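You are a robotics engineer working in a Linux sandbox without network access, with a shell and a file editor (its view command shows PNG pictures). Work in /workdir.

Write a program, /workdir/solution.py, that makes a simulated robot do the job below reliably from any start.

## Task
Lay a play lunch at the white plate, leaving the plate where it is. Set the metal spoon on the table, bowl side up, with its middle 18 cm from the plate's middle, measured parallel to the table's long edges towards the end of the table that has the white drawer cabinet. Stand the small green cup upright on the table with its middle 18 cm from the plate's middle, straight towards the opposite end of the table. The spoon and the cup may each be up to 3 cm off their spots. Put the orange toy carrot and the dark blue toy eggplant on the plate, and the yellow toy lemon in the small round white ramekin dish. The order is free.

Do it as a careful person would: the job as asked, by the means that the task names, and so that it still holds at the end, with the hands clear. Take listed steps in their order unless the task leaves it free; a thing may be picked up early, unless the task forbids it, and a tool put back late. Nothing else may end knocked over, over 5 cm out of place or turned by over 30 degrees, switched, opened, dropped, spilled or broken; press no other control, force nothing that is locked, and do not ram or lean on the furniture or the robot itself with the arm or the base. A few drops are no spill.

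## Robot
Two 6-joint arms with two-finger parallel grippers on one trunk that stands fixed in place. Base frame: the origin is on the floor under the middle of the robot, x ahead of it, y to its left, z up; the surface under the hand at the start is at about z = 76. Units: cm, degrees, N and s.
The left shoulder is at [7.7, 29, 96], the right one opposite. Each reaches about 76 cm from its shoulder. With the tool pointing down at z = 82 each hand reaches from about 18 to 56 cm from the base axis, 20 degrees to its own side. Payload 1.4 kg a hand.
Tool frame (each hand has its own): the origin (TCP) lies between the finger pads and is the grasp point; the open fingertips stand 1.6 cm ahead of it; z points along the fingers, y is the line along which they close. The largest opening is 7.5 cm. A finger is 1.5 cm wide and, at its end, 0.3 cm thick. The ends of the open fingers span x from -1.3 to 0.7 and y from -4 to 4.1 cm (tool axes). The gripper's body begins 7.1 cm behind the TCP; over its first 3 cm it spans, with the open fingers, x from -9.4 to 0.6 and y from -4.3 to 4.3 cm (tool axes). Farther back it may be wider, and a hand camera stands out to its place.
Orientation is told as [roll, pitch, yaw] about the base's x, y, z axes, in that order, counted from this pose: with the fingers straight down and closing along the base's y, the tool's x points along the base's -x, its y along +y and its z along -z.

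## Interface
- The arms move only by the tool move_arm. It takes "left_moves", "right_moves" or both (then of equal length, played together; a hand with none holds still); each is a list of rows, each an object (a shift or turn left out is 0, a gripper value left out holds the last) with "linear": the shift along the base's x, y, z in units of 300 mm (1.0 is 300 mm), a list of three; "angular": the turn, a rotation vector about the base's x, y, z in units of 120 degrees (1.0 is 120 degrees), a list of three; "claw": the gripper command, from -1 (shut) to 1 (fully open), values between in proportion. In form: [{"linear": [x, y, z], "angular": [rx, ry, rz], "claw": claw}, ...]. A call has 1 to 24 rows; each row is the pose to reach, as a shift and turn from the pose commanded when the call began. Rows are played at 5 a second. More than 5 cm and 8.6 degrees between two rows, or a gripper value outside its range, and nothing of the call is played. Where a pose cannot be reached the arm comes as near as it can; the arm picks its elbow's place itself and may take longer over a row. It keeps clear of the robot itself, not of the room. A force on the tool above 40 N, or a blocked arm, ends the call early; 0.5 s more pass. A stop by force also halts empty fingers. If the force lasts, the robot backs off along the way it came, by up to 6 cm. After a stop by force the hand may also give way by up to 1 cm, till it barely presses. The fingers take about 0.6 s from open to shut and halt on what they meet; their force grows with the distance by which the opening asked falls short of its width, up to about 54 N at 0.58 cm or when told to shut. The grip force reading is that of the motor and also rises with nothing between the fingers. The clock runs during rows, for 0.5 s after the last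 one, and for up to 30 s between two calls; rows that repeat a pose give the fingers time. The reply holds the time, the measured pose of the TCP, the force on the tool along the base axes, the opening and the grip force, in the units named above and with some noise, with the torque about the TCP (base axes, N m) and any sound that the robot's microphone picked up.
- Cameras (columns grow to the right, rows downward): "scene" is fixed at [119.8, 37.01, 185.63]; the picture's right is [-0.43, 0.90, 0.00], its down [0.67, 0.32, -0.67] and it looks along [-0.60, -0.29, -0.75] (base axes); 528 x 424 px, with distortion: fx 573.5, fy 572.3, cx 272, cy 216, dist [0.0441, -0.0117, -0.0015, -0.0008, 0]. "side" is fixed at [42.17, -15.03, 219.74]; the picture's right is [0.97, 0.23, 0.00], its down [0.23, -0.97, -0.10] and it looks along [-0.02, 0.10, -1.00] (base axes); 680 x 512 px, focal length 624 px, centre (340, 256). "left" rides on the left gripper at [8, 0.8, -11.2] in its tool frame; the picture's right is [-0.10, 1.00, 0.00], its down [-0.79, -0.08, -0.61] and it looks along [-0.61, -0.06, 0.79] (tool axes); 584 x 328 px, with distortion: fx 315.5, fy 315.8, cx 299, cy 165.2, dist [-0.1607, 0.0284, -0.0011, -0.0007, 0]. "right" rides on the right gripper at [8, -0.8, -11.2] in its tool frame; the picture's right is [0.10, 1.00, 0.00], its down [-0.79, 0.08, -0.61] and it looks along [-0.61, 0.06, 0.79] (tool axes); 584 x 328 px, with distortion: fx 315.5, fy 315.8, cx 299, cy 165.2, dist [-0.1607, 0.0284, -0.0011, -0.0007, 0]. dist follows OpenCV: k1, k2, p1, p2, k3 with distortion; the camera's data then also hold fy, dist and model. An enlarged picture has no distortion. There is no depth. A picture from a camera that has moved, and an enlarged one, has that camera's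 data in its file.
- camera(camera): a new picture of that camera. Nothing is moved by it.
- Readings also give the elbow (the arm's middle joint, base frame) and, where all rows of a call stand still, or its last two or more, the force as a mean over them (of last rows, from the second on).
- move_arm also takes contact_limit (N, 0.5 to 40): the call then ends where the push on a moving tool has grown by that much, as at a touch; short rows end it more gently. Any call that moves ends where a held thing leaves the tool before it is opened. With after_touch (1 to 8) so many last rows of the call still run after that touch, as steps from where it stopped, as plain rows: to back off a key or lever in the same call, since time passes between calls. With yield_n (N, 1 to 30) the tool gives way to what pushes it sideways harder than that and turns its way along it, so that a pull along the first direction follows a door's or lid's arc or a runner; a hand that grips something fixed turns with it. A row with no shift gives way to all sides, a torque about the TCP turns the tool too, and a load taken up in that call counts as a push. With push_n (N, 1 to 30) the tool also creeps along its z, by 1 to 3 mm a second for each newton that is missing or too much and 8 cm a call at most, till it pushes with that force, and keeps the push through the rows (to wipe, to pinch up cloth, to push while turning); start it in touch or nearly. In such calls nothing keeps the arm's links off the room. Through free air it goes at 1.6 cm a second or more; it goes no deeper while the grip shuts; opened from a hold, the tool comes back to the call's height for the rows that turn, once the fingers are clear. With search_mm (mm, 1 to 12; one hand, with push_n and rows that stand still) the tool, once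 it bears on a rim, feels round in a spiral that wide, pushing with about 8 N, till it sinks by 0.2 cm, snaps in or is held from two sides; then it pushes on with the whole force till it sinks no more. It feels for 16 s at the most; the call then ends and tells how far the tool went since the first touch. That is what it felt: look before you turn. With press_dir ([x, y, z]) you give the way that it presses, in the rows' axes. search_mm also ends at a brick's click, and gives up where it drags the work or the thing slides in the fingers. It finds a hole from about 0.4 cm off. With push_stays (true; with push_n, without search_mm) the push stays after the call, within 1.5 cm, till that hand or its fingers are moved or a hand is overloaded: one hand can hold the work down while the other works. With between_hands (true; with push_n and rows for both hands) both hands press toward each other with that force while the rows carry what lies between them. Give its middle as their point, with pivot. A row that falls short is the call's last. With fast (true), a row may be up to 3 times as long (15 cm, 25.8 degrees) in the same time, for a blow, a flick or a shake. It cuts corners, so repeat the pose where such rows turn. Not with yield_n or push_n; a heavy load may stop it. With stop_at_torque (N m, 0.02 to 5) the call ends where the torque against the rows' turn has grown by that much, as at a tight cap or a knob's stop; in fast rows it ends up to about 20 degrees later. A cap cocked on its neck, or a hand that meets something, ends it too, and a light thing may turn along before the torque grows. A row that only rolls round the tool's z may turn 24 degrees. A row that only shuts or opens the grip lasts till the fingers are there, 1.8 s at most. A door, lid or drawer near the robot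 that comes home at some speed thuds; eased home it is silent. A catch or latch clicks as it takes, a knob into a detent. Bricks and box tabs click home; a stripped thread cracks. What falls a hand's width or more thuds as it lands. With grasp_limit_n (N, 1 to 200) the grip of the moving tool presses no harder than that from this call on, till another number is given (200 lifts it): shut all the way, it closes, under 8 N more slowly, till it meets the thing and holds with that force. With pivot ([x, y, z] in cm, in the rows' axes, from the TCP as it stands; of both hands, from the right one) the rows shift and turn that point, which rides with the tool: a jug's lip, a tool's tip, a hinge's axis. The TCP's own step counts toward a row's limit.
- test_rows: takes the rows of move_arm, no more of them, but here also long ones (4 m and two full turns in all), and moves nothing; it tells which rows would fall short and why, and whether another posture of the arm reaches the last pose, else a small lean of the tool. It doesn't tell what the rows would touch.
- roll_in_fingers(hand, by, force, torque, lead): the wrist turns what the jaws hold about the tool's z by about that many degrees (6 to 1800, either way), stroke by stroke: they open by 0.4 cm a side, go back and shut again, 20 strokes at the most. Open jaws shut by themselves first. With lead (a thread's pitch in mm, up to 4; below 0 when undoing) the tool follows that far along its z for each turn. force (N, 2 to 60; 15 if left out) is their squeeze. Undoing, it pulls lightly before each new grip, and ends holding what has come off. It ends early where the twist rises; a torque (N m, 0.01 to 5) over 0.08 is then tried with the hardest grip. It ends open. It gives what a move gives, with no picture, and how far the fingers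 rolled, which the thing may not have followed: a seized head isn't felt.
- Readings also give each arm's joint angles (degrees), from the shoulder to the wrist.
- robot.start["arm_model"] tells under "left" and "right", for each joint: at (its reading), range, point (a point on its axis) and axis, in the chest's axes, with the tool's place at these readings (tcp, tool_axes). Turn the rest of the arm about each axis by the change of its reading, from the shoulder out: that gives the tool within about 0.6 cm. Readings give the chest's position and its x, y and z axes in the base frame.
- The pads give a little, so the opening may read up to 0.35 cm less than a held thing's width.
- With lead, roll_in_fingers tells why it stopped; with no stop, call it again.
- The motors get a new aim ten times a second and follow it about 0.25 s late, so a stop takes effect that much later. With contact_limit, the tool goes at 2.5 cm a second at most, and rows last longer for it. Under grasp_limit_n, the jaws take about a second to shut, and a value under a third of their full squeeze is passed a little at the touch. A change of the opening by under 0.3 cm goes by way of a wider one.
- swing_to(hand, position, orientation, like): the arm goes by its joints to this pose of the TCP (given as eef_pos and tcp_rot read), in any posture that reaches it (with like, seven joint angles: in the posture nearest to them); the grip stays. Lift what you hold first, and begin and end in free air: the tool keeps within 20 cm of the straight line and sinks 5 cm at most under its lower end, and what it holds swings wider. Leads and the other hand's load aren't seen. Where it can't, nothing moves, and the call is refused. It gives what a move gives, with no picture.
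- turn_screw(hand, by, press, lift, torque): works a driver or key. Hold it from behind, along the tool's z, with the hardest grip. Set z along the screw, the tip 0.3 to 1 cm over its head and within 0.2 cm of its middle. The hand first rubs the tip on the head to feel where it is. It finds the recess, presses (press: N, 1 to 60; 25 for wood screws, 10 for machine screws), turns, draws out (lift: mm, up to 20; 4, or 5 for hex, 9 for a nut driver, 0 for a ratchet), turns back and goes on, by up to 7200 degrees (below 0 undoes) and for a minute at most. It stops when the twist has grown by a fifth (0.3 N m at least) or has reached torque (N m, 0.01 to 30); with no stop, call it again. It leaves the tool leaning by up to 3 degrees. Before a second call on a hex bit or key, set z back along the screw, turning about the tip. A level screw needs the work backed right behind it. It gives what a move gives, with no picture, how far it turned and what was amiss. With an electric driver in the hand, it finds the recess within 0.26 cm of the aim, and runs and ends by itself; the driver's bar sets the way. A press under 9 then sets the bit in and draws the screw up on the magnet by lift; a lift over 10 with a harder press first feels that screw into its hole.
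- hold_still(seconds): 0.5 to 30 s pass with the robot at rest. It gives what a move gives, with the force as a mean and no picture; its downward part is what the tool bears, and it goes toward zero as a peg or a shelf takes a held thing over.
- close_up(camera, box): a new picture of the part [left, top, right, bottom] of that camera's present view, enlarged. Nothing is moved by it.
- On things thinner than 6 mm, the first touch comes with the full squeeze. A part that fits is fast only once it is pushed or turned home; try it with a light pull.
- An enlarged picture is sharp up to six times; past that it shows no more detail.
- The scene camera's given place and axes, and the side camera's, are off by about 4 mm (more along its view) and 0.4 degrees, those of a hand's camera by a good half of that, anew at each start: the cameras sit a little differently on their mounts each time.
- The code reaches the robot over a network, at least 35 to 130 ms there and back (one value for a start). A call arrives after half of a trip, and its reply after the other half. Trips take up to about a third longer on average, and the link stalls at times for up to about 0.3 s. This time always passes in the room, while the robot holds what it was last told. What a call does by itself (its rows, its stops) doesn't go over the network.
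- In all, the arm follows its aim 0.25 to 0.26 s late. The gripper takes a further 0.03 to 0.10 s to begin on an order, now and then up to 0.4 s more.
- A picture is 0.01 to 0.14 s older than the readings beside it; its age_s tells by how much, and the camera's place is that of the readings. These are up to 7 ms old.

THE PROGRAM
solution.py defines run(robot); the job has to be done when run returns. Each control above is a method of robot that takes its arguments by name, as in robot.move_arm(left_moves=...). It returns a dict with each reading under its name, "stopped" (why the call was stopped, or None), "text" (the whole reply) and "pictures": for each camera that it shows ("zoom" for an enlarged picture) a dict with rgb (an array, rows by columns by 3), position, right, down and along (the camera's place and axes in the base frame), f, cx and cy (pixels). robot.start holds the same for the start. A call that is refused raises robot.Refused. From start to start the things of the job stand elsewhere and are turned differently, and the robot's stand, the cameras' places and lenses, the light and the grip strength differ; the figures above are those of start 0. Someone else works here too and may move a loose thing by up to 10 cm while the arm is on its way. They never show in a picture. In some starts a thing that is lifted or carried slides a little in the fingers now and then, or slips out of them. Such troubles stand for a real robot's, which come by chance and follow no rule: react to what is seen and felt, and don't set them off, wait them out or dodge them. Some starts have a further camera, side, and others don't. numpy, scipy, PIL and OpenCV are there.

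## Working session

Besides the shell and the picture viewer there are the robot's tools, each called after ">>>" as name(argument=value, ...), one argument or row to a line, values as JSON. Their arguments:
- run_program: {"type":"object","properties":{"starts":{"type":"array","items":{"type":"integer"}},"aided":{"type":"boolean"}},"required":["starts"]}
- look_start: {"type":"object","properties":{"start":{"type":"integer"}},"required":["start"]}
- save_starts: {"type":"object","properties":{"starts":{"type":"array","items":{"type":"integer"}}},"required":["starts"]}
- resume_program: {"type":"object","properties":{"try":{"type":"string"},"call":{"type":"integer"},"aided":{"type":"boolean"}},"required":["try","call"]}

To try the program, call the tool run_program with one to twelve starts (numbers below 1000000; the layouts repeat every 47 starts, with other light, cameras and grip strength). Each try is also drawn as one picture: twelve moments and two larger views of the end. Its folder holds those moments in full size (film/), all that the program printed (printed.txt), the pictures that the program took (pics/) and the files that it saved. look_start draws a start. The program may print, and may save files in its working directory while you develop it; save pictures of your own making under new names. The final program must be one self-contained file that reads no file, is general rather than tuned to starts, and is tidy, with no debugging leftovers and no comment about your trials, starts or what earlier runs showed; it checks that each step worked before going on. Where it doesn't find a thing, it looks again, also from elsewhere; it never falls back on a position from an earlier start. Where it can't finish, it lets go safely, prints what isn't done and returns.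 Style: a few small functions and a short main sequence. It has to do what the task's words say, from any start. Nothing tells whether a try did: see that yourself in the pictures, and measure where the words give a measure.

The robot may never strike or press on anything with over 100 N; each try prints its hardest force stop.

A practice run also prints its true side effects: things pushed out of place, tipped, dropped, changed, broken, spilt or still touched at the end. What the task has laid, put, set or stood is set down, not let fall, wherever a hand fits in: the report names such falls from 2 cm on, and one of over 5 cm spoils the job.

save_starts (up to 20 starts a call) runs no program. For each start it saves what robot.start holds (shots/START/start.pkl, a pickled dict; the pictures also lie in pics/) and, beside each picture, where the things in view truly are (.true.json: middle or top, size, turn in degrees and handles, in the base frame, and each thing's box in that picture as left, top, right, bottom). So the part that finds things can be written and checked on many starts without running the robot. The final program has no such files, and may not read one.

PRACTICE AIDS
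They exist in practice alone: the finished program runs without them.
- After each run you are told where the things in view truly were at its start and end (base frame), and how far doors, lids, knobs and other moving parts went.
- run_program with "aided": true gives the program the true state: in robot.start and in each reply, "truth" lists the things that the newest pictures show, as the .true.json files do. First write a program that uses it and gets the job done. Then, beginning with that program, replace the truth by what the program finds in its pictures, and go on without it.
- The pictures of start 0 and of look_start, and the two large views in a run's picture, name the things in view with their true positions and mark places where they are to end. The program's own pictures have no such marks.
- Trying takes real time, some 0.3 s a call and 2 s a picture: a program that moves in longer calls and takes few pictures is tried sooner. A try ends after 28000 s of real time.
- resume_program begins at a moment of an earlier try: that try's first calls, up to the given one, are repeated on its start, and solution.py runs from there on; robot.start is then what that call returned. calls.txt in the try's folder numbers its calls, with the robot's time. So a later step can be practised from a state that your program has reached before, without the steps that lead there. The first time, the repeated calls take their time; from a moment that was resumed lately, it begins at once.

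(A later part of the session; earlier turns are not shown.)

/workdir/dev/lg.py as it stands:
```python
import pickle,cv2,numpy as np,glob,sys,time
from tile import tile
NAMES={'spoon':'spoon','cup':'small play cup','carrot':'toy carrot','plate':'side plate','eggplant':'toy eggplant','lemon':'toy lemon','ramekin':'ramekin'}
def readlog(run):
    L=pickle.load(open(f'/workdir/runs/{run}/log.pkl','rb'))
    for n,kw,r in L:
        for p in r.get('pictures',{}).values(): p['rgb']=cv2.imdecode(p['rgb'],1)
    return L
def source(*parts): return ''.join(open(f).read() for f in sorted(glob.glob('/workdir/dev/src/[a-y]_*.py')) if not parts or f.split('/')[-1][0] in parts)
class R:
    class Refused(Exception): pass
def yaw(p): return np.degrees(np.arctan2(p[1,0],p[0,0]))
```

>>> run_program(
  starts=[23,24,25,26,27,28,29,30,31,32,58,50],
  aided=true,
)

```text
start 23: the program ran to its end; ended at 286 s after 210 calls; force stops 0; side effects: none; picture: runs/012_start23/film.png
truly, at the start (base frame, cm): spoon middle [31.5, -12.5, 76.9], turned -30.0 degrees; work table top [85.0, -25.0, 76.0], turned -90.0 degrees; small play cup middle [47.0, 29.5, 79.0], turned -137.0 degrees; toy carrot middle [30.6, 4.7, 78.0], turned -110.0 degrees; side plate middle [63.8, -5.9, 77.0], turned -90.0 degrees; toy eggplant middle [29.0, 25.0, 77.6], turned -121.0 degrees; toy lemon middle [37.8, -36.7, 78.5], turned -147.0 degrees; ramekin middle [53.1, -41.4, 78.3], turned -94.0 degrees
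truly, at the end (base frame, cm): spoon middle [61.8, -23.7, 76.9], turned 0.0 degrees; work table top [85.0, -25.0, 76.0], turned -90.0 degrees; small play cup middle [63.5, 13.1, 79.0], turned -148.0 degrees; toy carrot middle [63.7, -9.1, 78.6], turned -169.0 degrees; side plate middle [63.8, -5.9, 77.0], turned -90.0 degrees; toy eggplant middle [61.6, -2.3, 78.3], turned 154.0 degrees; toy lemon middle [53.1, -41.4, 79.3], turned -170.0 degrees; ramekin middle [53.1, -41.4, 78.3], turned -94.0 degrees; recorder power switch middle [32.9, -87.9, 82.4], turned to -11.0 degrees (shut -11.0, open 11.0)
truly, parts that move: recorder power switch turns from -11 (shut) to 11 (open) degrees: -11 at the start, -11 to -11 on the way, -11 at the end
The lunch is laid.
real 478 cpu 72 calls 259

start 24: the program ran to its end; ended at 278 s after 206 calls; force stops 0; side effects: none; picture: runs/012_start24/film.png
truly, at the start (base frame, cm): spoon middle [33.4, -10.7, 76.9], turned -30.0 degrees; work table top [85.0, -20.0, 76.0], turned -90.0 degrees; small play cup middle [57.5, 26.2, 79.0], turned 140.0 degrees; toy carrot middle [42.4, 10.0, 78.0], turned -54.0 degrees; side plate middle [67.6, 1.5, 77.0], turned -90.0 degrees; toy eggplant middle [33.9, 30.6, 77.6], turned 119.0 degrees; toy lemon middle [29.9, -27.9, 78.5], turned 138.0 degrees; ramekin middle [44.4, -32.1, 78.3], turned -86.0 degrees
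truly, at the end (base frame, cm): spoon middle [65.7, -16.1, 76.9], turned 10.0 degrees; work table top [85.0, -20.0, 76.0], turned -90.0 degrees; small play cup middle [67.8, 19.5, 79.0], turned 135.0 degrees; toy carrot middle [64.9, -0.5, 78.7], turned -29.0 degrees; side plate middle [67.6, 1.5, 77.0], turned -90.0 degrees; toy eggplant middle [67.4, 5.0, 78.2], turned 162.0 degrees; toy lemon middle [44.6, -32.1, 79.3], turned -170.0 degrees; ramekin middle [44.4, -32.1, 78.3], turned -86.0 degrees; recorder power switch middle [32.9, -82.9, 82.4], turned to -11.0 degrees (shut -11.0, open 11.0)
truly, parts that move: recorder power switch turns from -11 (shut) to 11 (open) degrees: -11 at the start, -11 to -11 on the way, -11 at the end
The lunch is laid.
real 452 cpu 65 calls 255

start 25: the program ran to its end; ended at 265 s after 210 calls; force stops 0; side effects: none; picture: runs/012_start25/film.png
truly, at the start (base frame, cm): spoon middle [37.2, -16.8, 76.9], turned -30.0 degrees; work table top [85.0, -25.0, 76.0], turned -90.0 degrees; small play cup middle [59.5, 30.5, 79.0], turned -155.0 degrees; toy carrot middle [31.6, -0.6, 78.0], turned 55.0 degrees; side plate middle [66.8, 7.3, 77.0], turned -90.0 degrees; toy eggplant middle [33.0, 17.0, 77.6], turned -47.0 degrees; toy lemon middle [38.7, -30.6, 78.5], turned 179.0 degrees; ramekin middle [62.3, -32.5, 78.3], turned 30.0 degrees
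truly, at the end (base frame, cm): spoon middle [66.6, -10.5, 76.9], turned 10.0 degrees; work table top [85.0, -25.0, 76.0], turned -90.0 degrees; small play cup middle [66.9, 25.0, 79.0], turned -170.0 degrees; toy carrot middle [63.1, 5.2, 78.6], turned 144.0 degrees; side plate middle [66.8, 7.3, 77.0], turned -90.0 degrees; toy eggplant middle [65.6, 10.5, 78.2], turned -21.0 degrees; toy lemon middle [61.8, -32.6, 79.3], turned -168.0 degrees; ramekin middle [62.2, -32.6, 78.3], turned 30.0 degrees; recorder power switch middle [32.9, -87.9, 82.4], turned to -11.0 degrees (shut -11.0, open 11.0)
truly, parts that move: recorder power switch turns from -11 (shut) to 11 (open) degrees: -11 at the start, -11 to -11 on the way, -11 at the end
The lunch is laid.
real 462 cpu 66 calls 259

start 26: the program ran to its end; ended at 284 s after 214 calls; force stops 0; side effects: none; picture: runs/012_start26/film.png
truly, at the start (base frame, cm): spoon middle [32.8, -5.7, 76.9], turned -30.0 degrees; work table top [80.0, -20.0, 76.0], turned -90.0 degrees; small play cup middle [35.8, 38.5, 79.0], turned -174.0 degrees; toy carrot middle [27.7, 9.1, 78.0], turned -123.0 degrees; side plate middle [57.4, 18.3, 77.0], turned -90.0 degrees; toy eggplant middle [40.8, 20.1, 77.6], turned -167.0 degrees; toy lemon middle [28.6, -32.4, 78.5], turned 170.0 degrees; ramekin middle [44.5, -37.1, 78.3], turned 65.0 degrees
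truly, at the end (base frame, cm): spoon middle [56.1, 1.1, 76.9], turned -20.0 degrees; work table top [80.0, -20.0, 76.0], turned -90.0 degrees; small play cup middle [57.4, 36.8, 79.0], turned -176.0 degrees; toy carrot middle [57.7, 21.6, 78.6], turned -1.0 degrees; side plate middle [57.4, 18.3, 77.0], turned -90.0 degrees; toy eggplant middle [56.6, 15.5, 78.2], turned 161.0 degrees; toy lemon middle [44.4, -37.6, 79.3], turned -168.0 degrees; ramekin middle [44.5, -37.2, 78.3], turned 65.0 degrees; recorder power switch middle [27.9, -82.9, 82.4], turned to -11.0 degrees (shut -11.0, open 11.0)
truly, parts that move: recorder power switch turns from -11 (shut) to 11 (open) degrees: -11 at the start, -11 to -11 on the way, -11 at the end; camera pan head turns from 0 (shut) to 35 (open) degrees: -0 at the start, -0 to -0 on the way, -0 at the end
The lunch is laid.
real 476 cpu 73 calls 263

start 27: the program ran to its end; ended at 318 s after 229 calls; force stops 0; side effects: none; picture: runs/012_start27/film.png
truly, at the start (base frame, cm): spoon middle [30.4, -8.2, 76.9], turned -30.0 degrees; work table top [80.0, -25.0, 76.0], turned -90.0 degrees; small play cup middle [52.0, 25.9, 79.0], turned -161.0 degrees; toy carrot middle [28.3, 9.0, 78.0], turned -13.0 degrees; side plate middle [62.8, -5.5, 77.0], turned -90.0 degrees; toy eggplant middle [39.6, 25.6, 77.6], turned 175.0 degrees; toy lemon middle [32.1, -35.0, 78.5], turned 36.0 degrees; ramekin middle [46.4, -21.6, 78.3], turned 176.0 degrees
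truly, at the end (base frame, cm): spoon middle [61.5, -23.5, 76.9], turned 0.0 degrees; work table top [80.0, -25.0, 76.0], turned -90.0 degrees; small play cup middle [63.0, 13.2, 79.0], turned -180.0 degrees; toy carrot middle [59.8, -7.7, 78.6], turned -99.0 degrees; side plate middle [62.8, -5.5, 77.0], turned -90.0 degrees; toy eggplant middle [63.1, -0.7, 78.2], turned 161.0 degrees; toy lemon middle [46.4, -21.4, 79.3], turned 39.0 degrees; ramekin middle [46.4, -21.7, 78.3], turned 177.0 degrees; recorder power switch middle [27.9, -87.9, 82.4], turned to -11.0 degrees (shut -11.0, open 11.0); memory stick middle [33.9, -87.9, 83.9], turned -90.0 degrees
truly, parts that move: recorder power switch turns from -11 (shut) to 11 (open) degrees: -11 at the start, -11 to -11 on the way, -11 at the end
The lunch is laid.
real 541 cpu 83 calls 278

start 28: the program ran to its end; ended at 271 s after 209 calls; force stops 0; side effects: none; picture: runs/012_start28/film.png
truly, at the start (base frame, cm): spoon middle [45.4, -15.0, 76.9], turned -30.0 degrees; work table top [85.0, -30.0, 76.0], turned -90.0 degrees; small play cup middle [45.8, 27.9, 79.0], turned -128.0 degrees; toy carrot middle [34.1, 7.5, 78.0], turned -39.0 degrees; side plate middle [58.4, 3.0, 77.0], turned -90.0 degrees; toy eggplant middle [37.4, 19.6, 77.6], turned 82.0 degrees; toy lemon middle [30.4, -39.0, 78.5], turned -36.0 degrees; ramekin middle [52.2, -34.9, 78.3], turned -63.0 degrees
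truly, at the end (base frame, cm): spoon middle [58.2, -14.9, 76.9], turned -1.0 degrees; work table top [85.0, -30.0, 76.0], turned -90.0 degrees; small play cup middle [58.1, 21.1, 79.0], turned -131.0 degrees; toy carrot middle [59.2, 5.9, 78.6], turned -19.0 degrees; side plate middle [58.4, 3.0, 77.0], turned -90.0 degrees; toy eggplant middle [57.2, -0.6, 78.2], turned 10.0 degrees; toy lemon middle [51.7, -35.1, 79.3], turned -49.0 degrees; ramekin middle [51.9, -35.0, 78.3], turned -61.0 degrees
The lunch is laid.
real 485 cpu 72 calls 258

start 29: the program ran to its end; ended at 286 s after 224 calls; force stops 0; side effects: none; picture: runs/012_start29/film.png
truly, at the start (base frame, cm): spoon middle [48.3, -19.5, 76.9], turned -30.0 degrees; work table top [85.0, -30.0, 76.0], turned -90.0 degrees; small play cup middle [56.5, 29.7, 79.0], turned 88.0 degrees; toy carrot middle [28.4, -5.8, 78.0], turned 115.0 degrees; side plate middle [65.7, 6.6, 77.0], turned -90.0 degrees; toy eggplant middle [35.9, 22.0, 77.6], turned -58.0 degrees; toy lemon middle [29.1, -30.0, 78.5], turned -166.0 degrees; ramekin middle [54.0, -40.2, 78.3], turned 170.0 degrees
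truly, at the end (base frame, cm): spoon middle [65.2, -11.9, 76.9], turned 10.0 degrees; work table top [85.0, -30.0, 76.0], turned -90.0 degrees; small play cup middle [65.7, 24.4, 79.0], turned 79.0 degrees; toy carrot middle [63.9, 9.6, 78.6], turned 171.0 degrees; side plate middle [65.7, 6.6, 77.0], turned -90.0 degrees; toy eggplant middle [63.7, 3.7, 78.2], turned -31.0 degrees; toy lemon middle [53.5, -40.6, 79.3], turned 139.0 degrees; ramekin middle [53.7, -40.4, 78.3], turned 170.0 degrees
The lunch is laid.
real 508 cpu 72 calls 273

start 30: the program ran to its end; ended at 265 s after 212 calls; force stops 0; side effects: none; picture: runs/012_start30/film.png
truly, at the start (base frame, cm): spoon middle [38.3, -19.7, 76.9], turned -30.0 degrees; work table top [85.0, -25.0, 76.0], turned -90.0 degrees; small play cup middle [47.2, 31.2, 79.0], turned -98.0 degrees; toy carrot middle [29.5, -0.4, 78.0], turned 93.0 degrees; side plate middle [56.1, 7.6, 77.0], turned -90.0 degrees; toy eggplant middle [42.0, 14.7, 77.6], turned -79.0 degrees; toy lemon middle [34.9, -33.7, 78.5], turned -155.0 degrees; ramekin middle [46.6, -33.9, 78.3], turned 175.0 degrees
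truly, at the end (base frame, cm): spoon middle [55.9, -10.6, 76.9], turned 2.0 degrees; work table top [85.0, -25.0, 76.0], turned -90.0 degrees; small play cup middle [56.2, 25.7, 79.0], turned -113.0 degrees; toy carrot middle [56.1, 10.7, 78.6], turned 170.0 degrees; side plate middle [56.1, 7.6, 77.0], turned -90.0 degrees; toy eggplant middle [54.1, 5.0, 78.2], turned -29.0 degrees; toy lemon middle [46.7, -34.1, 79.3], turned 171.0 degrees; ramekin middle [46.6, -33.9, 78.3], turned 175.0 degrees; recorder power switch middle [32.9, -87.9, 82.4], turned to -11.0 degrees (shut -11.0, open 11.0)
truly, parts that move: recorder power switch turns from -11 (shut) to 11 (open) degrees: -11 at the start, -11 to -11 on the way, -11 at the end
The lunch is laid.
real 466 cpu 69 calls 263

start 31: the program ran to its end; ended at 294 s after 217 calls; force stops 0; side effects: none; picture: runs/012_start31/film.png
truly, at the start (base frame, cm): spoon middle [35.3, -16.7, 76.9], turned -30.0 degrees; work table top [85.0, -25.0, 76.0], turned -90.0 degrees; small play cup middle [49.7, 16.8, 79.0], turned -49.0 degrees; toy carrot middle [30.5, 4.9, 78.0], turned 23.0 degrees; side plate middle [61.3, -7.0, 77.0], turned -90.0 degrees; toy eggplant middle [38.9, 27.8, 77.6], turned 51.0 degrees; toy lemon middle [32.2, -36.4, 78.5], turned 16.0 degrees; ramekin middle [57.8, -43.2, 78.3], turned -89.0 degrees
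truly, at the end (base frame, cm): spoon middle [60.5, -25.1, 76.9], turned 0.0 degrees; work table top [85.0, -25.0, 76.0], turned -90.0 degrees; small play cup middle [61.4, 10.7, 79.0], turned -57.0 degrees; toy carrot middle [58.4, -5.6, 78.6], turned 55.0 degrees; side plate middle [61.3, -7.0, 77.0], turned -90.0 degrees; toy eggplant middle [63.1, -9.6, 78.2], turned 51.0 degrees; toy lemon middle [57.8, -43.2, 79.3], turned 8.0 degrees; ramekin middle [57.7, -43.3, 78.3], turned -87.0 degrees; recorder power switch middle [32.9, -87.9, 82.4], turned to -11.0 degrees (shut -11.0, open 11.0)
truly, parts that move: recorder power switch turns from -11 (shut) to 11 (open) degrees: -11 at the start, -11 to -11 on the way, -11 at the end
The lunch is laid.
real 498 cpu 73 calls 266

start 32: the program ran to its end; ended at 285 s after 216 calls; force stops 0; side effects: none; picture: runs/012_start32/film.png
truly, at the start (base frame, cm): spoon middle [36.2, -1.0, 76.9], turned -30.0 degrees; work table top [85.0, -20.0, 76.0], turned -90.0 degrees; small play cup middle [49.7, 23.6, 79.0], turned -167.0 degrees; toy carrot middle [38.1, 13.3, 78.0], turned 73.0 degrees; side plate middle [67.2, -0.4, 77.0], turned -90.0 degrees; toy eggplant middle [29.4, 33.0, 77.6], turned 136.0 degrees; toy lemon middle [31.9, -36.7, 78.5], turned 54.0 degrees; ramekin middle [55.3, -40.8, 78.3], turned -84.0 degrees
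truly, at the end (base frame, cm): spoon middle [67.3, -17.8, 76.9], turned 9.0 degrees; work table top [85.0, -20.0, 76.0], turned -90.0 degrees; small play cup middle [67.0, 17.1, 79.0], turned -163.0 degrees; toy carrot middle [65.9, 2.9, 78.6], turned 161.0 degrees; side plate middle [67.2, -0.4, 77.0], turned -90.0 degrees; toy eggplant middle [64.6, -3.3, 78.2], turned 175.0 degrees; toy lemon middle [54.9, -41.7, 79.4], turned 5.0 degrees; ramekin middle [54.6, -40.7, 78.3], turned -84.0 degrees; recorder power switch middle [32.9, -82.9, 82.4], turned to -11.0 degrees (shut -11.0, open 11.0)
truly, parts that move: recorder power switch turns from -11 (shut) to 11 (open) degrees: -11 at the start, -11 to -11 on the way, -11 at the end
The lunch is laid.
real 468 cpu 68 calls 265

start 58: the program ran to its end; ended at 739 s after 663 calls; force stops 0; side effects: none; picture: runs/012_start58/film.png
truly, at the start (base frame, cm): spoon middle [29.0, -34.1, 76.9], turned -75.0 degrees; work table top [42.4, -77.8, 76.0], turned -135.0 degrees; small play cup middle [45.4, 1.3, 79.0], turned -41.0 degrees; toy carrot middle [32.8, -11.8, 78.0], turned -133.0 degrees; side plate middle [49.9, -51.5, 77.0], turned -135.0 degrees; toy eggplant middle [41.9, -13.8, 77.6], turned 23.0 degrees; toy lemon middle [-1.6, -53.8, 78.5], turned -141.0 degrees; ramekin middle [2.6, -65.5, 78.3], turned -172.0 degrees
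truly, at the end (base frame, cm): spoon middle [29.0, -34.1, 76.9], turned -75.0 degrees; work table top [42.4, -77.8, 76.0], turned -135.0 degrees; small play cup middle [62.8, -37.9, 79.0], turned -97.0 degrees; toy carrot middle [47.3, -50.6, 78.6], turned 110.0 degrees; side plate middle [49.9, -51.5, 77.0], turned -135.0 degrees; toy eggplant middle [53.1, -48.7, 78.2], turned -50.0 degrees; toy lemon middle [2.9, -65.8, 79.3], turned -79.0 degrees; ramekin middle [2.6, -65.5, 78.3], turned -172.0 degrees; small screwdriver middle [23.6, -87.6, 76.7], turned -88.0 degrees
Setback: the lemon is not where it was
Setback: the eggplant is not where it was
Setback: the spoon is not where it was
Setback: the spoon is not where it was
Setback: the spoon is not where it was
Setback: the spoon is not where it was
Setback: the spoon is not where it was
Setback: the spoon is not where it was
Setback: the eggplant is not where it was
Setback: the spoon is not where it was
Setback: the spoon is not where it was
Setback: the spoon is not where it was
Setback: the spoon is not where it was
Setback: the spoon is not where it was
Setback: the spoon is not where it was
Not done: eggplant, spoon
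real 1154 cpu 252 calls 844

start 50: the program ran to its end; ended at 233 s after 195 calls; force stops 0; side effects: none; picture: runs/012_start50/film.png
truly, at the start (base frame, cm): spoon middle [38.0, 17.3, 76.9], turned 15.0 degrees; work table top [81.3, 46.0, 76.0], turned -45.0 degrees; small play cup middle [12.4, 51.2, 79.0], turned 172.0 degrees; toy carrot middle [23.5, 28.7, 78.0], turned 73.0 degrees; side plate middle [51.3, 50.8, 77.0], turned -45.0 degrees; toy eggplant middle [20.2, 43.1, 77.6], turned -169.0 degrees; toy lemon middle [47.7, 3.8, 78.5], turned 140.0 degrees; ramekin middle [68.9, 16.6, 78.3], turned -59.0 degrees
truly, at the end (base frame, cm): spoon middle [64.0, 37.8, 76.9], turned 29.0 degrees; work table top [81.3, 46.0, 76.0], turned -45.0 degrees; small play cup middle [38.3, 63.4, 79.0], turned 147.0 degrees; toy carrot middle [47.7, 51.4, 78.6], turned 110.0 degrees; side plate middle [51.3, 50.8, 77.0], turned -45.0 degrees; toy eggplant middle [54.4, 50.8, 78.2], turned 101.0 degrees; toy lemon middle [69.1, 16.5, 79.3], turned 160.0 degrees; ramekin middle [69.0, 16.6, 78.3], turned -59.0 degrees
The lunch is laid.
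real 433 cpu 61 calls 244
```

```bash
cd /workdir/dev; python3 ev.py $(cd ../runs; ls -d 012_*)
```

```text
start23 spoon 2.0 cup 1.0 car 3.2 egg 4.2 lem 0.0 plate 0.0 ram 0.0 falls ['egg1.0'] weak []  
start24 spoon 1.9 cup 0.2 car 3.4 egg 3.5 lem 0.2 plate 0.0 ram 0.0 falls ['lem0.6'] weak []  
start25 spoon 0.3 cup 0.3 car 4.3 egg 3.4 lem 0.4 plate 0.0 ram 0.1 falls [] weak []  
start26 spoon 1.5 cup 0.5 car 3.3 egg 2.9 lem 0.4 plate 0.0 ram 0.1 falls ['lem0.7'] weak []  
start27 spoon 1.3 cup 0.7 car 3.7 egg 4.8 lem 0.3 plate 0.0 ram 0.1 falls ['car1.2'] weak []  
start28 spoon 0.2 cup 0.3 car 3.0 egg 3.8 lem 0.2 plate 0.0 ram 0.3 falls [] weak []  
start29 spoon 0.7 cup 0.2 car 3.5 egg 3.5 lem 0.3 plate 0.0 ram 0.4 falls ['lem0.6'] weak []  
start30 spoon 0.3 cup 0.1 car 3.1 egg 3.3 lem 0.2 plate 0.0 ram 0.0 falls [] weak []  
start31 spoon 0.8 cup 0.3 car 3.2 egg 3.2 lem 0.1 plate 0.0 ram 0.1 falls ['car1.0'] weak []  
start32 spoon 0.6 cup 0.5 car 3.5 egg 3.9 lem 1.0 plate 0.0 ram 0.7 falls [] weak []  
start50 spoon 0.3 cup 0.3 car 3.6 egg 3.1 lem 0.1 plate 0.0 ram 0.1 falls ['lem1.0'] weak ['egg0.63', 'ram0.70']  
start58 spoon 31.2 cup 0.9 car 2.8 egg 4.3 lem 0.4 plate 0.0 ram 0.0 falls [] weak ['egg0.00', 'lem0.45', 'spo0.17'] [(199, 'the lemon is not where'), (234, 'the eggplant is not wh'), (331, 'the spoon is not where'), (421, 'the spoon is not where'), (456, 'the spoon is not where'), (492, 'the spoon is not where'), (528, 'the spoon is not where'), (564, 'the spoon is not where'), (600, 'the eggplant is not wh'), (636, 'the spoon is not where'), (671, 'the spoon is not where'), (706, 'the spoon is not where'), (741, 'the spoon is not where'), (777, 'the spoon is not where'), (813, 'the spoon is not where')] [(62, 'scene', ['plate']), (65, 'left', ['plate']),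 (68, 'left', ['plate'])]
```

```bash
cd /workdir; ls; ls dev dev/src; wc -l dev/src/*.py; ls runs
```

```text
__pycache__
dev
pics
runs
shots
solution.py
start0
dev:
base.py
build.sh
chk.py
colstat.py
common.py
d1.png
ed.py
ev.py
exp1.py
exp2.py
exp3.py
exp4.py
exp5.py
fake.py
fitm.py
fm2.py
fr.py
hv.py
hv2.py
kin.py
lg.py
mc.py
o0.txt
o1.txt
reg.py
reg2.py
reg_004_start0.pkl
reg_004_start13.pkl
reg_004_start6.pkl
reg_far_start13.pkl
rp.py
s1.png
s2.png
sc.py
seg.py
sh.py
sheet.py
sl.py
src
st.py
t.png
t2.png
t3.png
tb.py
tc.py
tile.py
tp.py
ts.py
tt.py
tv.py
vf.py
zv.py

dev/src:
a_geom.py
b_arm.py
c_vision.py
d_table.py
e_scene.py
f_plan.py
g_act.py
z_debug.py
  128 dev/src/a_geom.py
  133 dev/src/b_arm.py
  189 dev/src/c_vision.py
  103 dev/src/d_table.py
  166 dev/src/e_scene.py
  177 dev/src/f_plan.py
  238 dev/src/g_act.py
   33 dev/src/z_debug.py
 1167 total
003_start0
004_start0
004_start13
004_start6
005_start0
006_start13
007_start0
007_start10
007_start11
007_start12
007_start20
007_start27
007_start3
007_start6
008_start0
008_start11
008_start13
008_start3
008_start6
009_start0
009_start13
009_start6
010_start1
010_start10
010_start11
010_start12
010_start2
010_start20
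010_start3
010_start4
010_start5
010_start9
011_start14
011_start15
011_start16
011_start17
011_start18
011_start19
011_start21
011_start22
011_start33
011_start67
011_start7
011_start8
012_start23
012_start24
012_start25
012_start26
012_start27
012_start28
012_start29
012_start30
012_start31
012_start32
012_start50
012_start58
far_start13
```

```bash
cd /workdir/dev; cat src/a_geom.py src/b_arm.py src/c_vision.py
```

```text
"""Lay a play lunch: spoon and cup beside the plate, carrot and eggplant on it, lemon in the ramekin.

Things are found by fitting their outlines in the pictures. The same sightings calibrate the
cameras and the arms' joint readings against each other. Each thing is then picked and set
down along a planned path, and the table is looked over again until nothing is left to do.
Units are cm and degrees. A pose is a 4 x 4 matrix in the base frame.
"""
from collections import Counter, namedtuple
from contextlib import closing, suppress
from itertools import chain, product

import cv2
import numpy as np
from scipy.optimize import least_squares
from scipy.spatial.transform import Rotation

TABLE_Z = 76.0
SETTING_GAP = 18.0
MOST_TURNS = 20
HANDS = ("left", "right")
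DISHES, VEGETABLES = ("plate", "ramekin"), ("carrot", "eggplant")
LOOSE = VEGETABLES + ("lemon", "cup", "spoon")


class Setback(Exception):
    """A step did not work out; the table has to be looked over again."""


# ---------------------------------------------------------------- geometry

def shift(x=0.0, y=0.0, z=0.0):
    offset = np.stack(np.broadcast_arrays(x, y, z), -1)
    pose = np.tile(np.eye(4), offset.shape[:-1] + (1, 1))
    pose[..., :3, 3] = offset
    return pose


def turn(axis, degrees):
    i, j = {"x": (1, 2), "y": (2, 0), "z": (0, 1)}[axis]
    angle = np.radians(degrees)
    pose = np.tile(np.eye(4), np.shape(angle) + (1, 1))
    pose[..., i, i] = pose[..., j, j] = np.cos(angle)
    pose[..., j, i], pose[..., i, j] = np.sin(angle), -np.sin(angle)
    return pose


def nudge(step):
    """The pose for a shift (step[:3]) and a rotation vector (step[3:])."""
    pose = np.eye(4)
    pose[:3, :3] = cv2.Rodrigues(np.radians(step[3:]))[0]
    pose[:3, 3] = step[:3]
    return pose


def placed(pose, points):
    return points @ np.swapaxes(pose[..., :3, :3], -1, -2) + pose[..., None, :3, 3]


def length(vectors):
    return np.linalg.norm(vectors, axis=-1)


def apart(a, b):
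    """Distance between two poses, measured along the table."""
    return length(a[..., :2, 3] - b[..., :2, 3])


def changes(a, b):
    """Shift and rotation vector from pose a to pose b, in the base frame."""
    rotation = Rotation.from_matrix(b[..., :3, :3] @ np.swapaxes(a[..., :3, :3], -1, -2))
    return b[..., :3, 3] - a[..., :3, 3], rotation.as_rotvec(degrees=True)


def resampled(rows, progress, count):
    even = np.linspace(0, progress[-1], count)
    return np.stack([np.interp(even, progress, column) for column in rows.T], 1)


def camera_pose(picture):
    return np.vstack([np.column_stack([picture[key] for key in ("right", "down", "along", "position")]), (0, 0, 0, 1)])


def rings(axis, *rows):
    """Points on circles (x, z, radius) round the given axis; their hull is one convex part."""
    angle = np.linspace(0, 2 * np.pi, 36, endpoint=False)
    circle = np.stack([np.cos(angle), np.sin(angle), 0 * angle], 1)
    circle = circle[:, ::-1] if axis == "x" else circle
    return np.vstack([circle * radius + (x, 0, z) for x, z, radius in rows])


def mirrored(*rows):
    return np.array([(x, side * y, z) for x, y, z in rows for side in (-1, 1)])


# A thing's frame has its origin on the surface under its middle, x along it and z up.
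# parts: convex parts of its outline; core: (x, z, radius) where it looks thickest.
Shape = namedtuple("Shape", "parts core round")
SHAPES = {
    "plate": Shape([rings("z", (0, 1.9, 9.9))], (0, 1.9, 8.5), True),
    "ramekin": Shape([rings("z", (0, 4.45, 4.5))], (0, 4.45, 3.9), True),
    "cup": Shape([rings("z", (0, 0, 2.1), (0, 5.6, 3), (0, 6, 3))], (0, 4, 2.8), True),
    "lemon": Shape([rings("x", *[(side * x, 2.55, radius) for side in (-1, 1) for x, radius in
                                 ((0.4, 2.53), (1.2, 2.33), (2, 1.9), (2.6, 1.35), (3.5, 0.3))])],
                   (0, 2.55, 2.5), False),
    "carrot": Shape([rings("x", (-5.6, 0.4, 0.3), (0, 1.66, 1.66), (2, 2, 2),
                           (2.9, 2.15, 1.8), (5.6, 2.7, 0.85))], (1.6, 1.95, 1.95), False),
    "eggplant": Shape([rings("x", (-4.5, 1.1, 0.42), (-2.5, 1.25, 1.14), (2.6, 1.55, 1.5),
                             (3.6, 1.6, 1.35), (4.2, 1.65, 0.92), (4.5, 1.65, 0.4))],
                      (2.3, 1.55, 1.55), False),
    "spoon": Shape([rings("z", (4.6, 1.45, 1.3), (5.3, 1.4, 1.72), (6.1, 1.3, 1.95),
                          (6.9, 1.2, 1.82), (7.6, 1.15, 1.55), (8.3, 1.1, 1.1)),
                    mirrored((3.4, 0.3, 1.6), (2.2, 0.28, 1.8), (1, 0.28, 1.5), (-2.6, 0.42, 0.9)),
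                    mirrored((-2.6, 0.42, 0.95), (-2.6, 0.42, 0.7), (-6, 0.53, 0.15), (-6, 0.53, 0.35)),
                    mirrored((-6, 0.53, 0.35), (-7.2, 0.55, 0.05), (-9, 0.55, 0.3), (-9.45, 0.2, 0.45))],
                   (6.1, 1.3, 1.6), False),
}


def gripper_parts(opening):
    """Both fingers and the gripper's body, as convex parts in the tool frame."""
    z, across = np.array(list(product((1.6, 1.1, 0.6, 0, -0.6, -1.2, -2, -3.4, -5), (0, 0.5, 1)))).T
    x = 0.6 - across * np.interp(z, (-5, -3.4, 1.6), (10, 6.3, 1.5))
    thickness = np.interp(z, (-5, -1.7, 1.6), (2.7, 1.2, 0.3))
    finger = np.vstack([np.c_[x, opening / 2 + thickness, z], np.c_[x, opening / 2 + 0 * z, z][::2]])
    body = mirrored(*[(x, y, z) for x in (0.6, -4.4, -9.4) for y, z in
                      ((0, -5), (opening / 2 + 2.7, -5), (opening / 2 + 2.7, -7), (4.3, -7), (4.3, -10))])
    return [finger, finger * (1, -1, 1), body]


# ---------------------------------------------------------------- arms

UPPER_ARM, FOREARM, FOREARM_BEND, WRIST, SHOULDER_OUT = 26.4, 25.22, 13.76, 7.4, 2.0
TOOL = np.array([4.39, 0.0, 16.63])
JOINTS = [0, 1, 3, 4, 5, 6]
LEAST_BEND = 10
FRICTION, FRICTION_PER_CM = np.array([0.15, 0, 0, 0.25, 0.25, 0.2]), np.array([0, 0.013, 0.011, 0, 0, 0])
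FULL_OPENING, GRIP_FORCE = 7.5, 35


class Arm:
    """One arm. Joint angles are true ones, that is readings plus the calibrated offsets."""

    def __init__(self, robot, name):
        model = robot.start["arm_model"][name]
        self.robot, self.name, self.sign = robot, name, 1 if name == "left" else -1
        self.base = np.array(robot.start["chest position"]) + np.array(model["point"][0]) * (1, 1, 0)
        self.low, self.high = np.array(model["range"])[JOINTS].T
        self.low[2] = FOREARM_BEND + LEAST_BEND
        self.offset = np.zeros(6)
        self.take(robot.start)
        self.camera = np.linalg.inv(self.pose) @ camera_pose(robot.start["pictures"][name])
        self.opening = FULL_OPENING
        self.aim = self.goal = self.reading

    def take(self, reply):
        self.reading = np.array(reply[self.name + "_joint angles"])[JOINTS]
        self.width = reply[self.name + "_grip_width"]

    def correct(self, error):
        self.camera = self.camera @ nudge(error[:6])
        self.offset, self.base = self.offset + error[6:12], self.base + error[12:]

    @property
    def joints(self):
        return self.reading + self.offset

    @property
    def pose(self):
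        return self.forward(self.joints)

    def forward(self, joints):
        swing, shoulder, elbow, wrist, tip, roll = np.moveaxis(joints, -1, 0)
        return (shift(*self.base) @ turn("z", -self.sign * swing) @ shift(x=SHOULDER_OUT)
                @ turn("y", shoulder) @ shift(z=UPPER_ARM)
                @ turn("y", elbow - FOREARM_BEND) @ shift(z=FOREARM)
                @ turn("y", wrist + FOREARM_BEND) @ shift(z=WRIST)
                @ turn("x", self.sign * (90 - tip)) @ turn("z", -self.sign * roll) @ shift(*TOOL))

    def inverse(self, pose):
        """Joint angles for a tool pose; beyond reach the elbow is at its least bend."""
        x, y, height = np.moveaxis(pose[..., :3, 3] - pose[..., :3, :3] @ TOOL - self.base, -1, 0)
        swing = np.degrees(np.arctan2(y, x))
        local = turn("z", -swing) @ pose
        pitch = np.arctan2(local[..., 0, 2], local[..., 2, 2]) % (2 * np.pi)
        tip = np.arcsin(np.clip(local[..., 1, 2], -1, 1))
        roll = np.arctan2(local[..., 1, 0], local[..., 1, 1])
        out, up = np.hypot(x, y) - SHOULDER_OUT - WRIST * np.sin(pitch), height - WRIST * np.cos(pitch)
        cosine = (out ** 2 + up ** 2 - UPPER_ARM ** 2 - FOREARM ** 2) / (2 * UPPER_ARM * FOREARM)
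        bend = np.arccos(np.clip(cosine, -1, np.cos(np.radians(LEAST_BEND))))
        shoulder = np.arctan2(out, up) - np.arctan2(FOREARM * np.sin(bend), UPPER_ARM + FOREARM * np.cos(bend))
        shoulder, elbow = np.degrees(shoulder), np.degrees(bend) + FOREARM_BEND
        return np.stack([-self.sign * swing, shoulder, elbow, np.degrees(pitch) - shoulder - elbow,
                         90 + self.sign * np.degrees(tip), -self.sign * np.degrees(roll)], -1)

    def posture(self, swing, radius, z, tilt, twist=0):
        """Joint angles that hold the tool so far out from the arm's base; swing counts inward."""
        return self.inverse(shift(*self.base[:2], z) @ turn("z", -self.sign * swing) @ shift(x=radius)
                            @ turn("z", -self.sign * twist) @ turn("y", 180 - tilt))

    def lead(self, steps):
        """How far the aim must run ahead of each joint to overcome its friction."""
        least = FRICTION + FRICTION_PER_CM * length(self.pose[:2, 3] - self.base[:2])
        return np.sign(steps) * np.clip(np.sign(steps) * (self.aim - self.reading), least, 1.4)

    def follow(self, path, pace=4.0):
        """Move along a list of joint angles at pace cm a row."""
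        stops = np.vstack([self.goal, np.array(path) - self.offset])
        fine = resampled(stops, np.arange(len(stops)), 20 * len(stops))
        aims = np.vstack([self.aim, fine[1:] + self.lead(np.diff(fine, axis=0))])
        distance, angle = changes(self.forward(aims[:-1]), self.forward(aims[1:]))
        progress = np.r_[0, np.cumsum(np.maximum(length(distance) / pace, length(angle) / 8) + 1e-9)]
        aims, self.goal = resampled(aims, progress, int(progress[-1]) + 2)[1:], stops[-1]
        for first in range(0, len(aims), 24):
            self.play(aims[first:first + 24])

    def go_straight(self, pose, pace):
        """Move the tool along a straight line."""
        start = self.forward(self.goal + self.offset)
        distance, angle = changes(start, pose)
        poses = [shift(*start[:3, 3] + part * distance) @ nudge(np.r_[0, 0, 0, part * angle]) @ shift(*-start[:3, 3]) @ start
                 for part in np.linspace(0.1, 1, 10)]
        self.follow(np.clip(self.inverse(np.array(poses)), self.low, self.high - 1), pace)

    def reach(self, pose, pace):
        self.go_straight(pose, pace)
        self.settle()

    def settle(self, tolerance=0.2):
        """Soft joints stop short: correct the aim until the readings agree with the goal, or stop pushing."""
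        for tries_left in (3, 2, 1, 0):
            if self.shortfall < tolerance:
                return
            error = self.goal - self.reading
            self.play([self.goal + self.lead(error * (abs(error) > 0.12)) if tries_left else self.reading] * 2)

    @property
    def shortfall(self):
        return length(changes(self.forward(self.reading), self.forward(self.goal))[0])

    def grip(self, opening):
        self.opening = np.clip(opening, 0, FULL_OPENING)
        self.play([self.aim] * 2, grasp_limit_n=GRIP_FORCE)

    def rows(self, aims):
        shifts, turns = changes(self.forward(self.aim), self.forward(np.array(aims)))
        return {self.name + "_moves": [{"linear": (linear / 30).tolist(), "angular": (angular / 120).tolist(),
                                        "claw": float(2 * self.opening / FULL_OPENING - 1)}
                                       for linear, angular in zip(shifts, turns)]}

    def can_follow(self, path):
        progress = np.r_[0, np.cumsum(length(np.diff(path, axis=0)) + 1e-9)]
        aims = resampled(np.array(path), progress, 24) - self.offset
        return "fall short" not in self.robot.test_rows(**self.rows(aims))["text"]

    def play(self, aims, **limits):
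        reply = self.robot.move_arm(**self.rows(aims), **limits)
        self.take(reply)
        self.aim = aims[-1]
        if reply["stopped"] or "out of reach" in reply["text"]:
            self.aim = self.goal = self.reading
            raise Setback(f"the {self.name} arm stopped early ({reply['stopped'] or 'out of reach'})")

# ---------------------------------------------------------------- pictures

# An error vector holds a camera's shift and turn on its mount (6) and, for a hand's camera,
# the offsets of the arm's joints (6) and the shift of the arm's base (3).
NO_ERROR = np.zeros(15)


def colour_masks(rgb):
    """Which pixels may belong to what. Colours are taken relative to the table's own."""
    image = cv2.GaussianBlur(rgb.astype(np.float32), (0, 0), 0.7)
    hue, saturation, value = cv2.split(cv2.cvtColor(image, cv2.COLOR_RGB2HSV))
    woody = ((abs(hue - 33) < 9) & (abs(saturation - 0.6) < 0.22) & (value > 0.45 * np.percentile(value, 90)))
    wood = np.median(image[woody], 0) if woody.sum() > 300 else np.percentile(value, 90) * np.array([1, 0.7, 0.35])
    r, light, b = cv2.split(np.log((image + 0.03 * wood[1]) / (wood + 0.03 * wood[1])))
    red, blue = r - light, b - light
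    grey = (abs(red + 0.42) < 0.18) & (abs(blue - 0.62) < 0.33)
    leaf = (red < -0.8) & (blue < 0.8)
    masks = {
        "table": (abs(red) < 0.14) & (abs(blue) < 0.45) & (light > -0.55),
        "plate": grey & (light > -0.15),
        "ramekin": grey & (light > -0.1),
        "ramekin's inside": grey & (light > -0.8),
        "cabinet": grey & (light > -0.3),
        "cup": (red < -0.2) & (red > -1.15) & (blue < np.minimum(0.33, -0.85 * red - 0.12)) & (light < 0.4),
        "lemon": (blue < -0.7) & (red > -0.45) & (red < 0.12 - 0.35 * np.minimum(light, 0)),
        "carrot": (red > 0.27) & (blue < np.minimum(r, 0) - 0.2) | leaf,
        "eggplant": (blue > 1.05 + 0.2 * np.minimum(light + 0.5, 0)) & (red > -0.8) & (b > -1.2),
        "spoon": (red < -0.11) & (red > -0.7) & (blue > 0.05) & (blue < 1.2) | (light < -1.3) & (red < 0.1),
    }
    return {name: mask.astype(np.uint8) for name, mask in masks.items()}


def grown(mask, pixels):
    return (cv2.distanceTransform(1 - mask, cv2.DIST_L2, 3) <= pixels).astype(np.uint8)


def contours(mask):
    return [c[:, 0] for c in cv2.findContours(mask, cv2.RETR_EXTERNAL, cv2.CHAIN_APPROX_NONE)[0]]


def beyond_hull(mask):
    pieces = contours(cv2.morphologyEx(mask, cv2.MORPH_OPEN, np.ones((3, 3))))
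    areas = [cv2.contourArea(piece) for piece in pieces]
    beyond = np.ones_like(mask)
    if pieces:
        large = [piece for piece, area in zip(pieces, areas) if area >= 0.03 * max(areas)]
        cv2.fillConvexPoly(beyond, cv2.convexHull(np.vstack(large)), 0)
    return beyond


def outside_by(points, polygon):
    """Signed distance of points from a convex polygon."""
    side = np.roll(polygon, -1, 0) - polygon
    normal = side[:, ::-1] * (1, -1) / (np.linalg.norm(side, axis=1, keepdims=True) + 1e-9)
    return (points @ normal.T - (polygon * normal).sum(1)).max(1)


class View:
    """A picture, freed of distortion, with the pose of its camera."""

    def __init__(self, camera, picture, arm=None):
        self.camera, self.arm = camera, arm
        self.lens = np.array([[picture["f"], 0, picture["cx"] - 0.5],
                              [0, picture.get("fy", picture["f"]), picture["cy"] - 0.5], [0, 0, 1]])
        distortion = np.array(picture.get("dist", np.zeros(5)), float)
        self.masks = colour_masks(cv2.undistort(picture["rgb"], self.lens, distortion))
        filled = cv2.undistort(np.full(picture["rgb"].shape[:2], 255, np.uint8), self.lens, distortion)
        self.hidden = np.pad(filled[1:-1, 1:-1] < 255, 1, constant_values=True).astype(np.uint8)
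        self.off_table = beyond_hull(self.masks["table"])
        self.told = arm.camera if arm else camera_pose(picture)
        self.joints = arm.joints if arm else None
        self.pose = self.corrected_pose(NO_ERROR)
        if arm:
            self.hidden |= grown(self.cover(gripper_parts(arm.width), arm.pose), 7)

    def corrected_pose(self, error):
        pose = self.told @ nudge(error[:6])
        return shift(*error[12:]) @ self.arm.forward(self.joints + error[6:12]) @ pose if self.arm else pose

    def project(self, points):
        local = (points - self.pose[:3, 3]) @ self.pose[:3, :3]
        return (local[:, :2] / np.maximum(local[:, 2:], 0.5)) * self.lens.diagonal()[:2] + self.lens[:2, 2]

    def on_level(self, pixels, z):
        """Where the rays of these pixels meet a height; rays near the horizon end far away."""
        rays = np.c_[pixels, np.ones(len(pixels))] @ np.linalg.inv(self.lens).T @ self.pose[:3, :3].T
        return self.pose[:3, 3] + rays * (z - self.pose[2, 3]) / np.minimum(rays[:, 2:], -0.01)

    def sample(self, mask, points):
        """A mask's values at points in the room; 0 outside the picture."""
        x, y = np.round(self.project(points)).astype(int).T
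        return np.pad(mask, 1)[np.clip(y + 1, 0, mask.shape[0] + 1), np.clip(x + 1, 0, mask.shape[1] + 1)] > 0

    def scale(self, pose):
        """Pixels per cm at a pose."""
        return self.lens[0, 0] / max((pose[:3, 3] - self.pose[:3, 3]) @ self.pose[:3, 2], 5.0)

    def outlines(self, parts, pose):
        pixels = [self.project(placed(pose, part)) for part in parts]
        return [p[cv2.convexHull(p.astype(np.float32), returnPoints=False)[:, 0]] for p in pixels]

    def cover(self, parts, pose):
        mask = np.zeros_like(self.hidden)
        for outline in self.outlines(parts, pose):
            cv2.fillConvexPoly(mask, np.round(np.clip(outline, -2e4, 2e4) * 8).astype(np.int32), 1, shift=3)
        return mask

    def bare_share(self, kind, pose):
        """How much of the place where a thing should be shows bare table."""
        cover = self.cover(SHAPES[kind].parts, pose)
        return (cover & self.masks["table"]).sum() / max(cover.sum(), 1)


# A sighting's support is the share of the thing's visible outline that the picture bears out.
Sighting = namedtuple("Sighting", "pose support visible")
ON_TABLE = np.array([3, 3, 0.02, 0.1, 0.1, 60])
ROUGHLY_ON_TABLE = np.array([4, 4, 2, 0.1, 0.1, 60])
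NEARLY_ON_TABLE = np.array([2, 2, 0.2, 0.1, 0.1, 60])
WIDE_BANDS = (2.5, 1.2, 0.7)


def edge_points(mask, kind, blocked):
    """Points on the outer edge of a thing's mask, without those where something hides it."""
    pieces = contours(mask)
    largest = max(map(len, pieces), default=0)
    pieces = [piece for piece in pieces if len(piece) > max(8, 0.12 * largest)]
    if not pieces:
        return np.zeros((0, 2), int)
    points = np.vstack(pieces)
    if kind != "spoon":
        points = points[outside_by(points, cv2.convexHull(points)[:, 0]) > -2]
    return points[blocked[points[:, 1], points[:, 0]] == 0]


def fit(view, kind, pose, freedom, hidden=0, bands=WIDE_BANDS):
    """Move a thing's outline onto the picture's edges. freedom: how far each of its six ways may give."""
    parts, hidden = SHAPES[kind].parts, view.hidden | hidden
    blocked, step = grown(hidden, 2), np.zeros(7)
    for band in bands:
        scale = view.scale(pose @ nudge(step[:6]))
        zone = grown(view.cover(parts, pose @ nudge(step[:6])), band * scale + 1)
        mask = view.masks[kind] & zone & (1 - hidden)
        edge = edge_points(mask, kind, blocked | grown(1 - zone, 1.5))
        if len(edge) < 12:
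            return Sighting(pose, 0.0, 0.0)
        edge, noise = edge[::len(edge) // 120 + 1], 0.6 + 0.1 * band * scale

        def misfit(step):
            outlines = view.outlines(parts, pose @ nudge(step[:6]))
            gap = (np.min([outside_by(edge, outline) for outline in outlines], 0) + 0.5 - step[6]) / noise
            robust = np.sign(gap) * np.sqrt(np.log1p(gap ** 2))
            return np.r_[robust * np.sqrt(60 / len(edge)), step[:6] / freedom, step[6] / 0.3]

        step = least_squares(misfit, step, x_scale=np.r_[np.minimum(freedom, (1, 1, 1, 10, 10, 10)), 0.3],
                             method="lm", ftol=1e-4, max_nfev=250).x
    pose = pose @ nudge(step[:6])
    cover = view.cover(parts, pose)
    if not cover.any():
        return Sighting(pose, 0.0, 0.0)
    x, y = np.vstack(contours(cover)).T
    rim = np.zeros_like(mask)
    cv2.drawContours(rim, [piece[:, None] for piece in contours(mask)], -1, 1)
    free = blocked[y, x] == 0
    near = grown(rim, 1.2 + 0.2 * scale)[y, x]
    return Sighting(pose, float(near[free].sum() / max(free.sum(), 15)), float(free.mean()))


def candidates(view, kind, plausible, freedom, hidden=0):
    """Sightings, best first, at all blobs of a thing's colour and size that lie at a plausible place."""
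    shape, mask = SHAPES[kind], view.masks.get(kind + "'s inside", view.masks[kind]) & (1 - (view.hidden | hidden))
    core_x, core_z, radius = shape.core
    found = []
    for piece in contours(mask):
        if len(piece) < 16:
            continue
        outline = cv2.convexHull(piece) if kind == "ramekin" else piece[:, None]
        blob = cv2.drawContours(np.zeros_like(mask), [outline], -1, 1, -1)
        _, depth, _, pixel = cv2.minMaxLoc(cv2.distanceTransform(blob, cv2.DIST_L2, 3))
        x, y, _ = view.on_level([pixel], TABLE_Z + core_z)[0]
        core = shift(x, y, TABLE_Z)
        if not (plausible(core) and 0.4 < depth / view.scale(core) / radius < 1.5):
            continue
        guesses = core @ turn("z", np.arange(0, 1 if shape.round else 360, 10)) @ shift(x=-core_x)
        covers = [view.cover(shape.parts, guess) for guess in guesses]
        best = guesses[np.argmax([(cover & mask).sum() - 0.4 * cover.sum() for cover in covers])]
        ends = [fit(view, kind, best @ turn("z", angle), freedom, hidden) for angle in (0, 180)[:1 + (kind in VEGETABLES)]]
        found.append(max(ends, key=lambda sighting: sighting.support))
    return sorted(found, key=lambda sighting: -sighting.support)
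```

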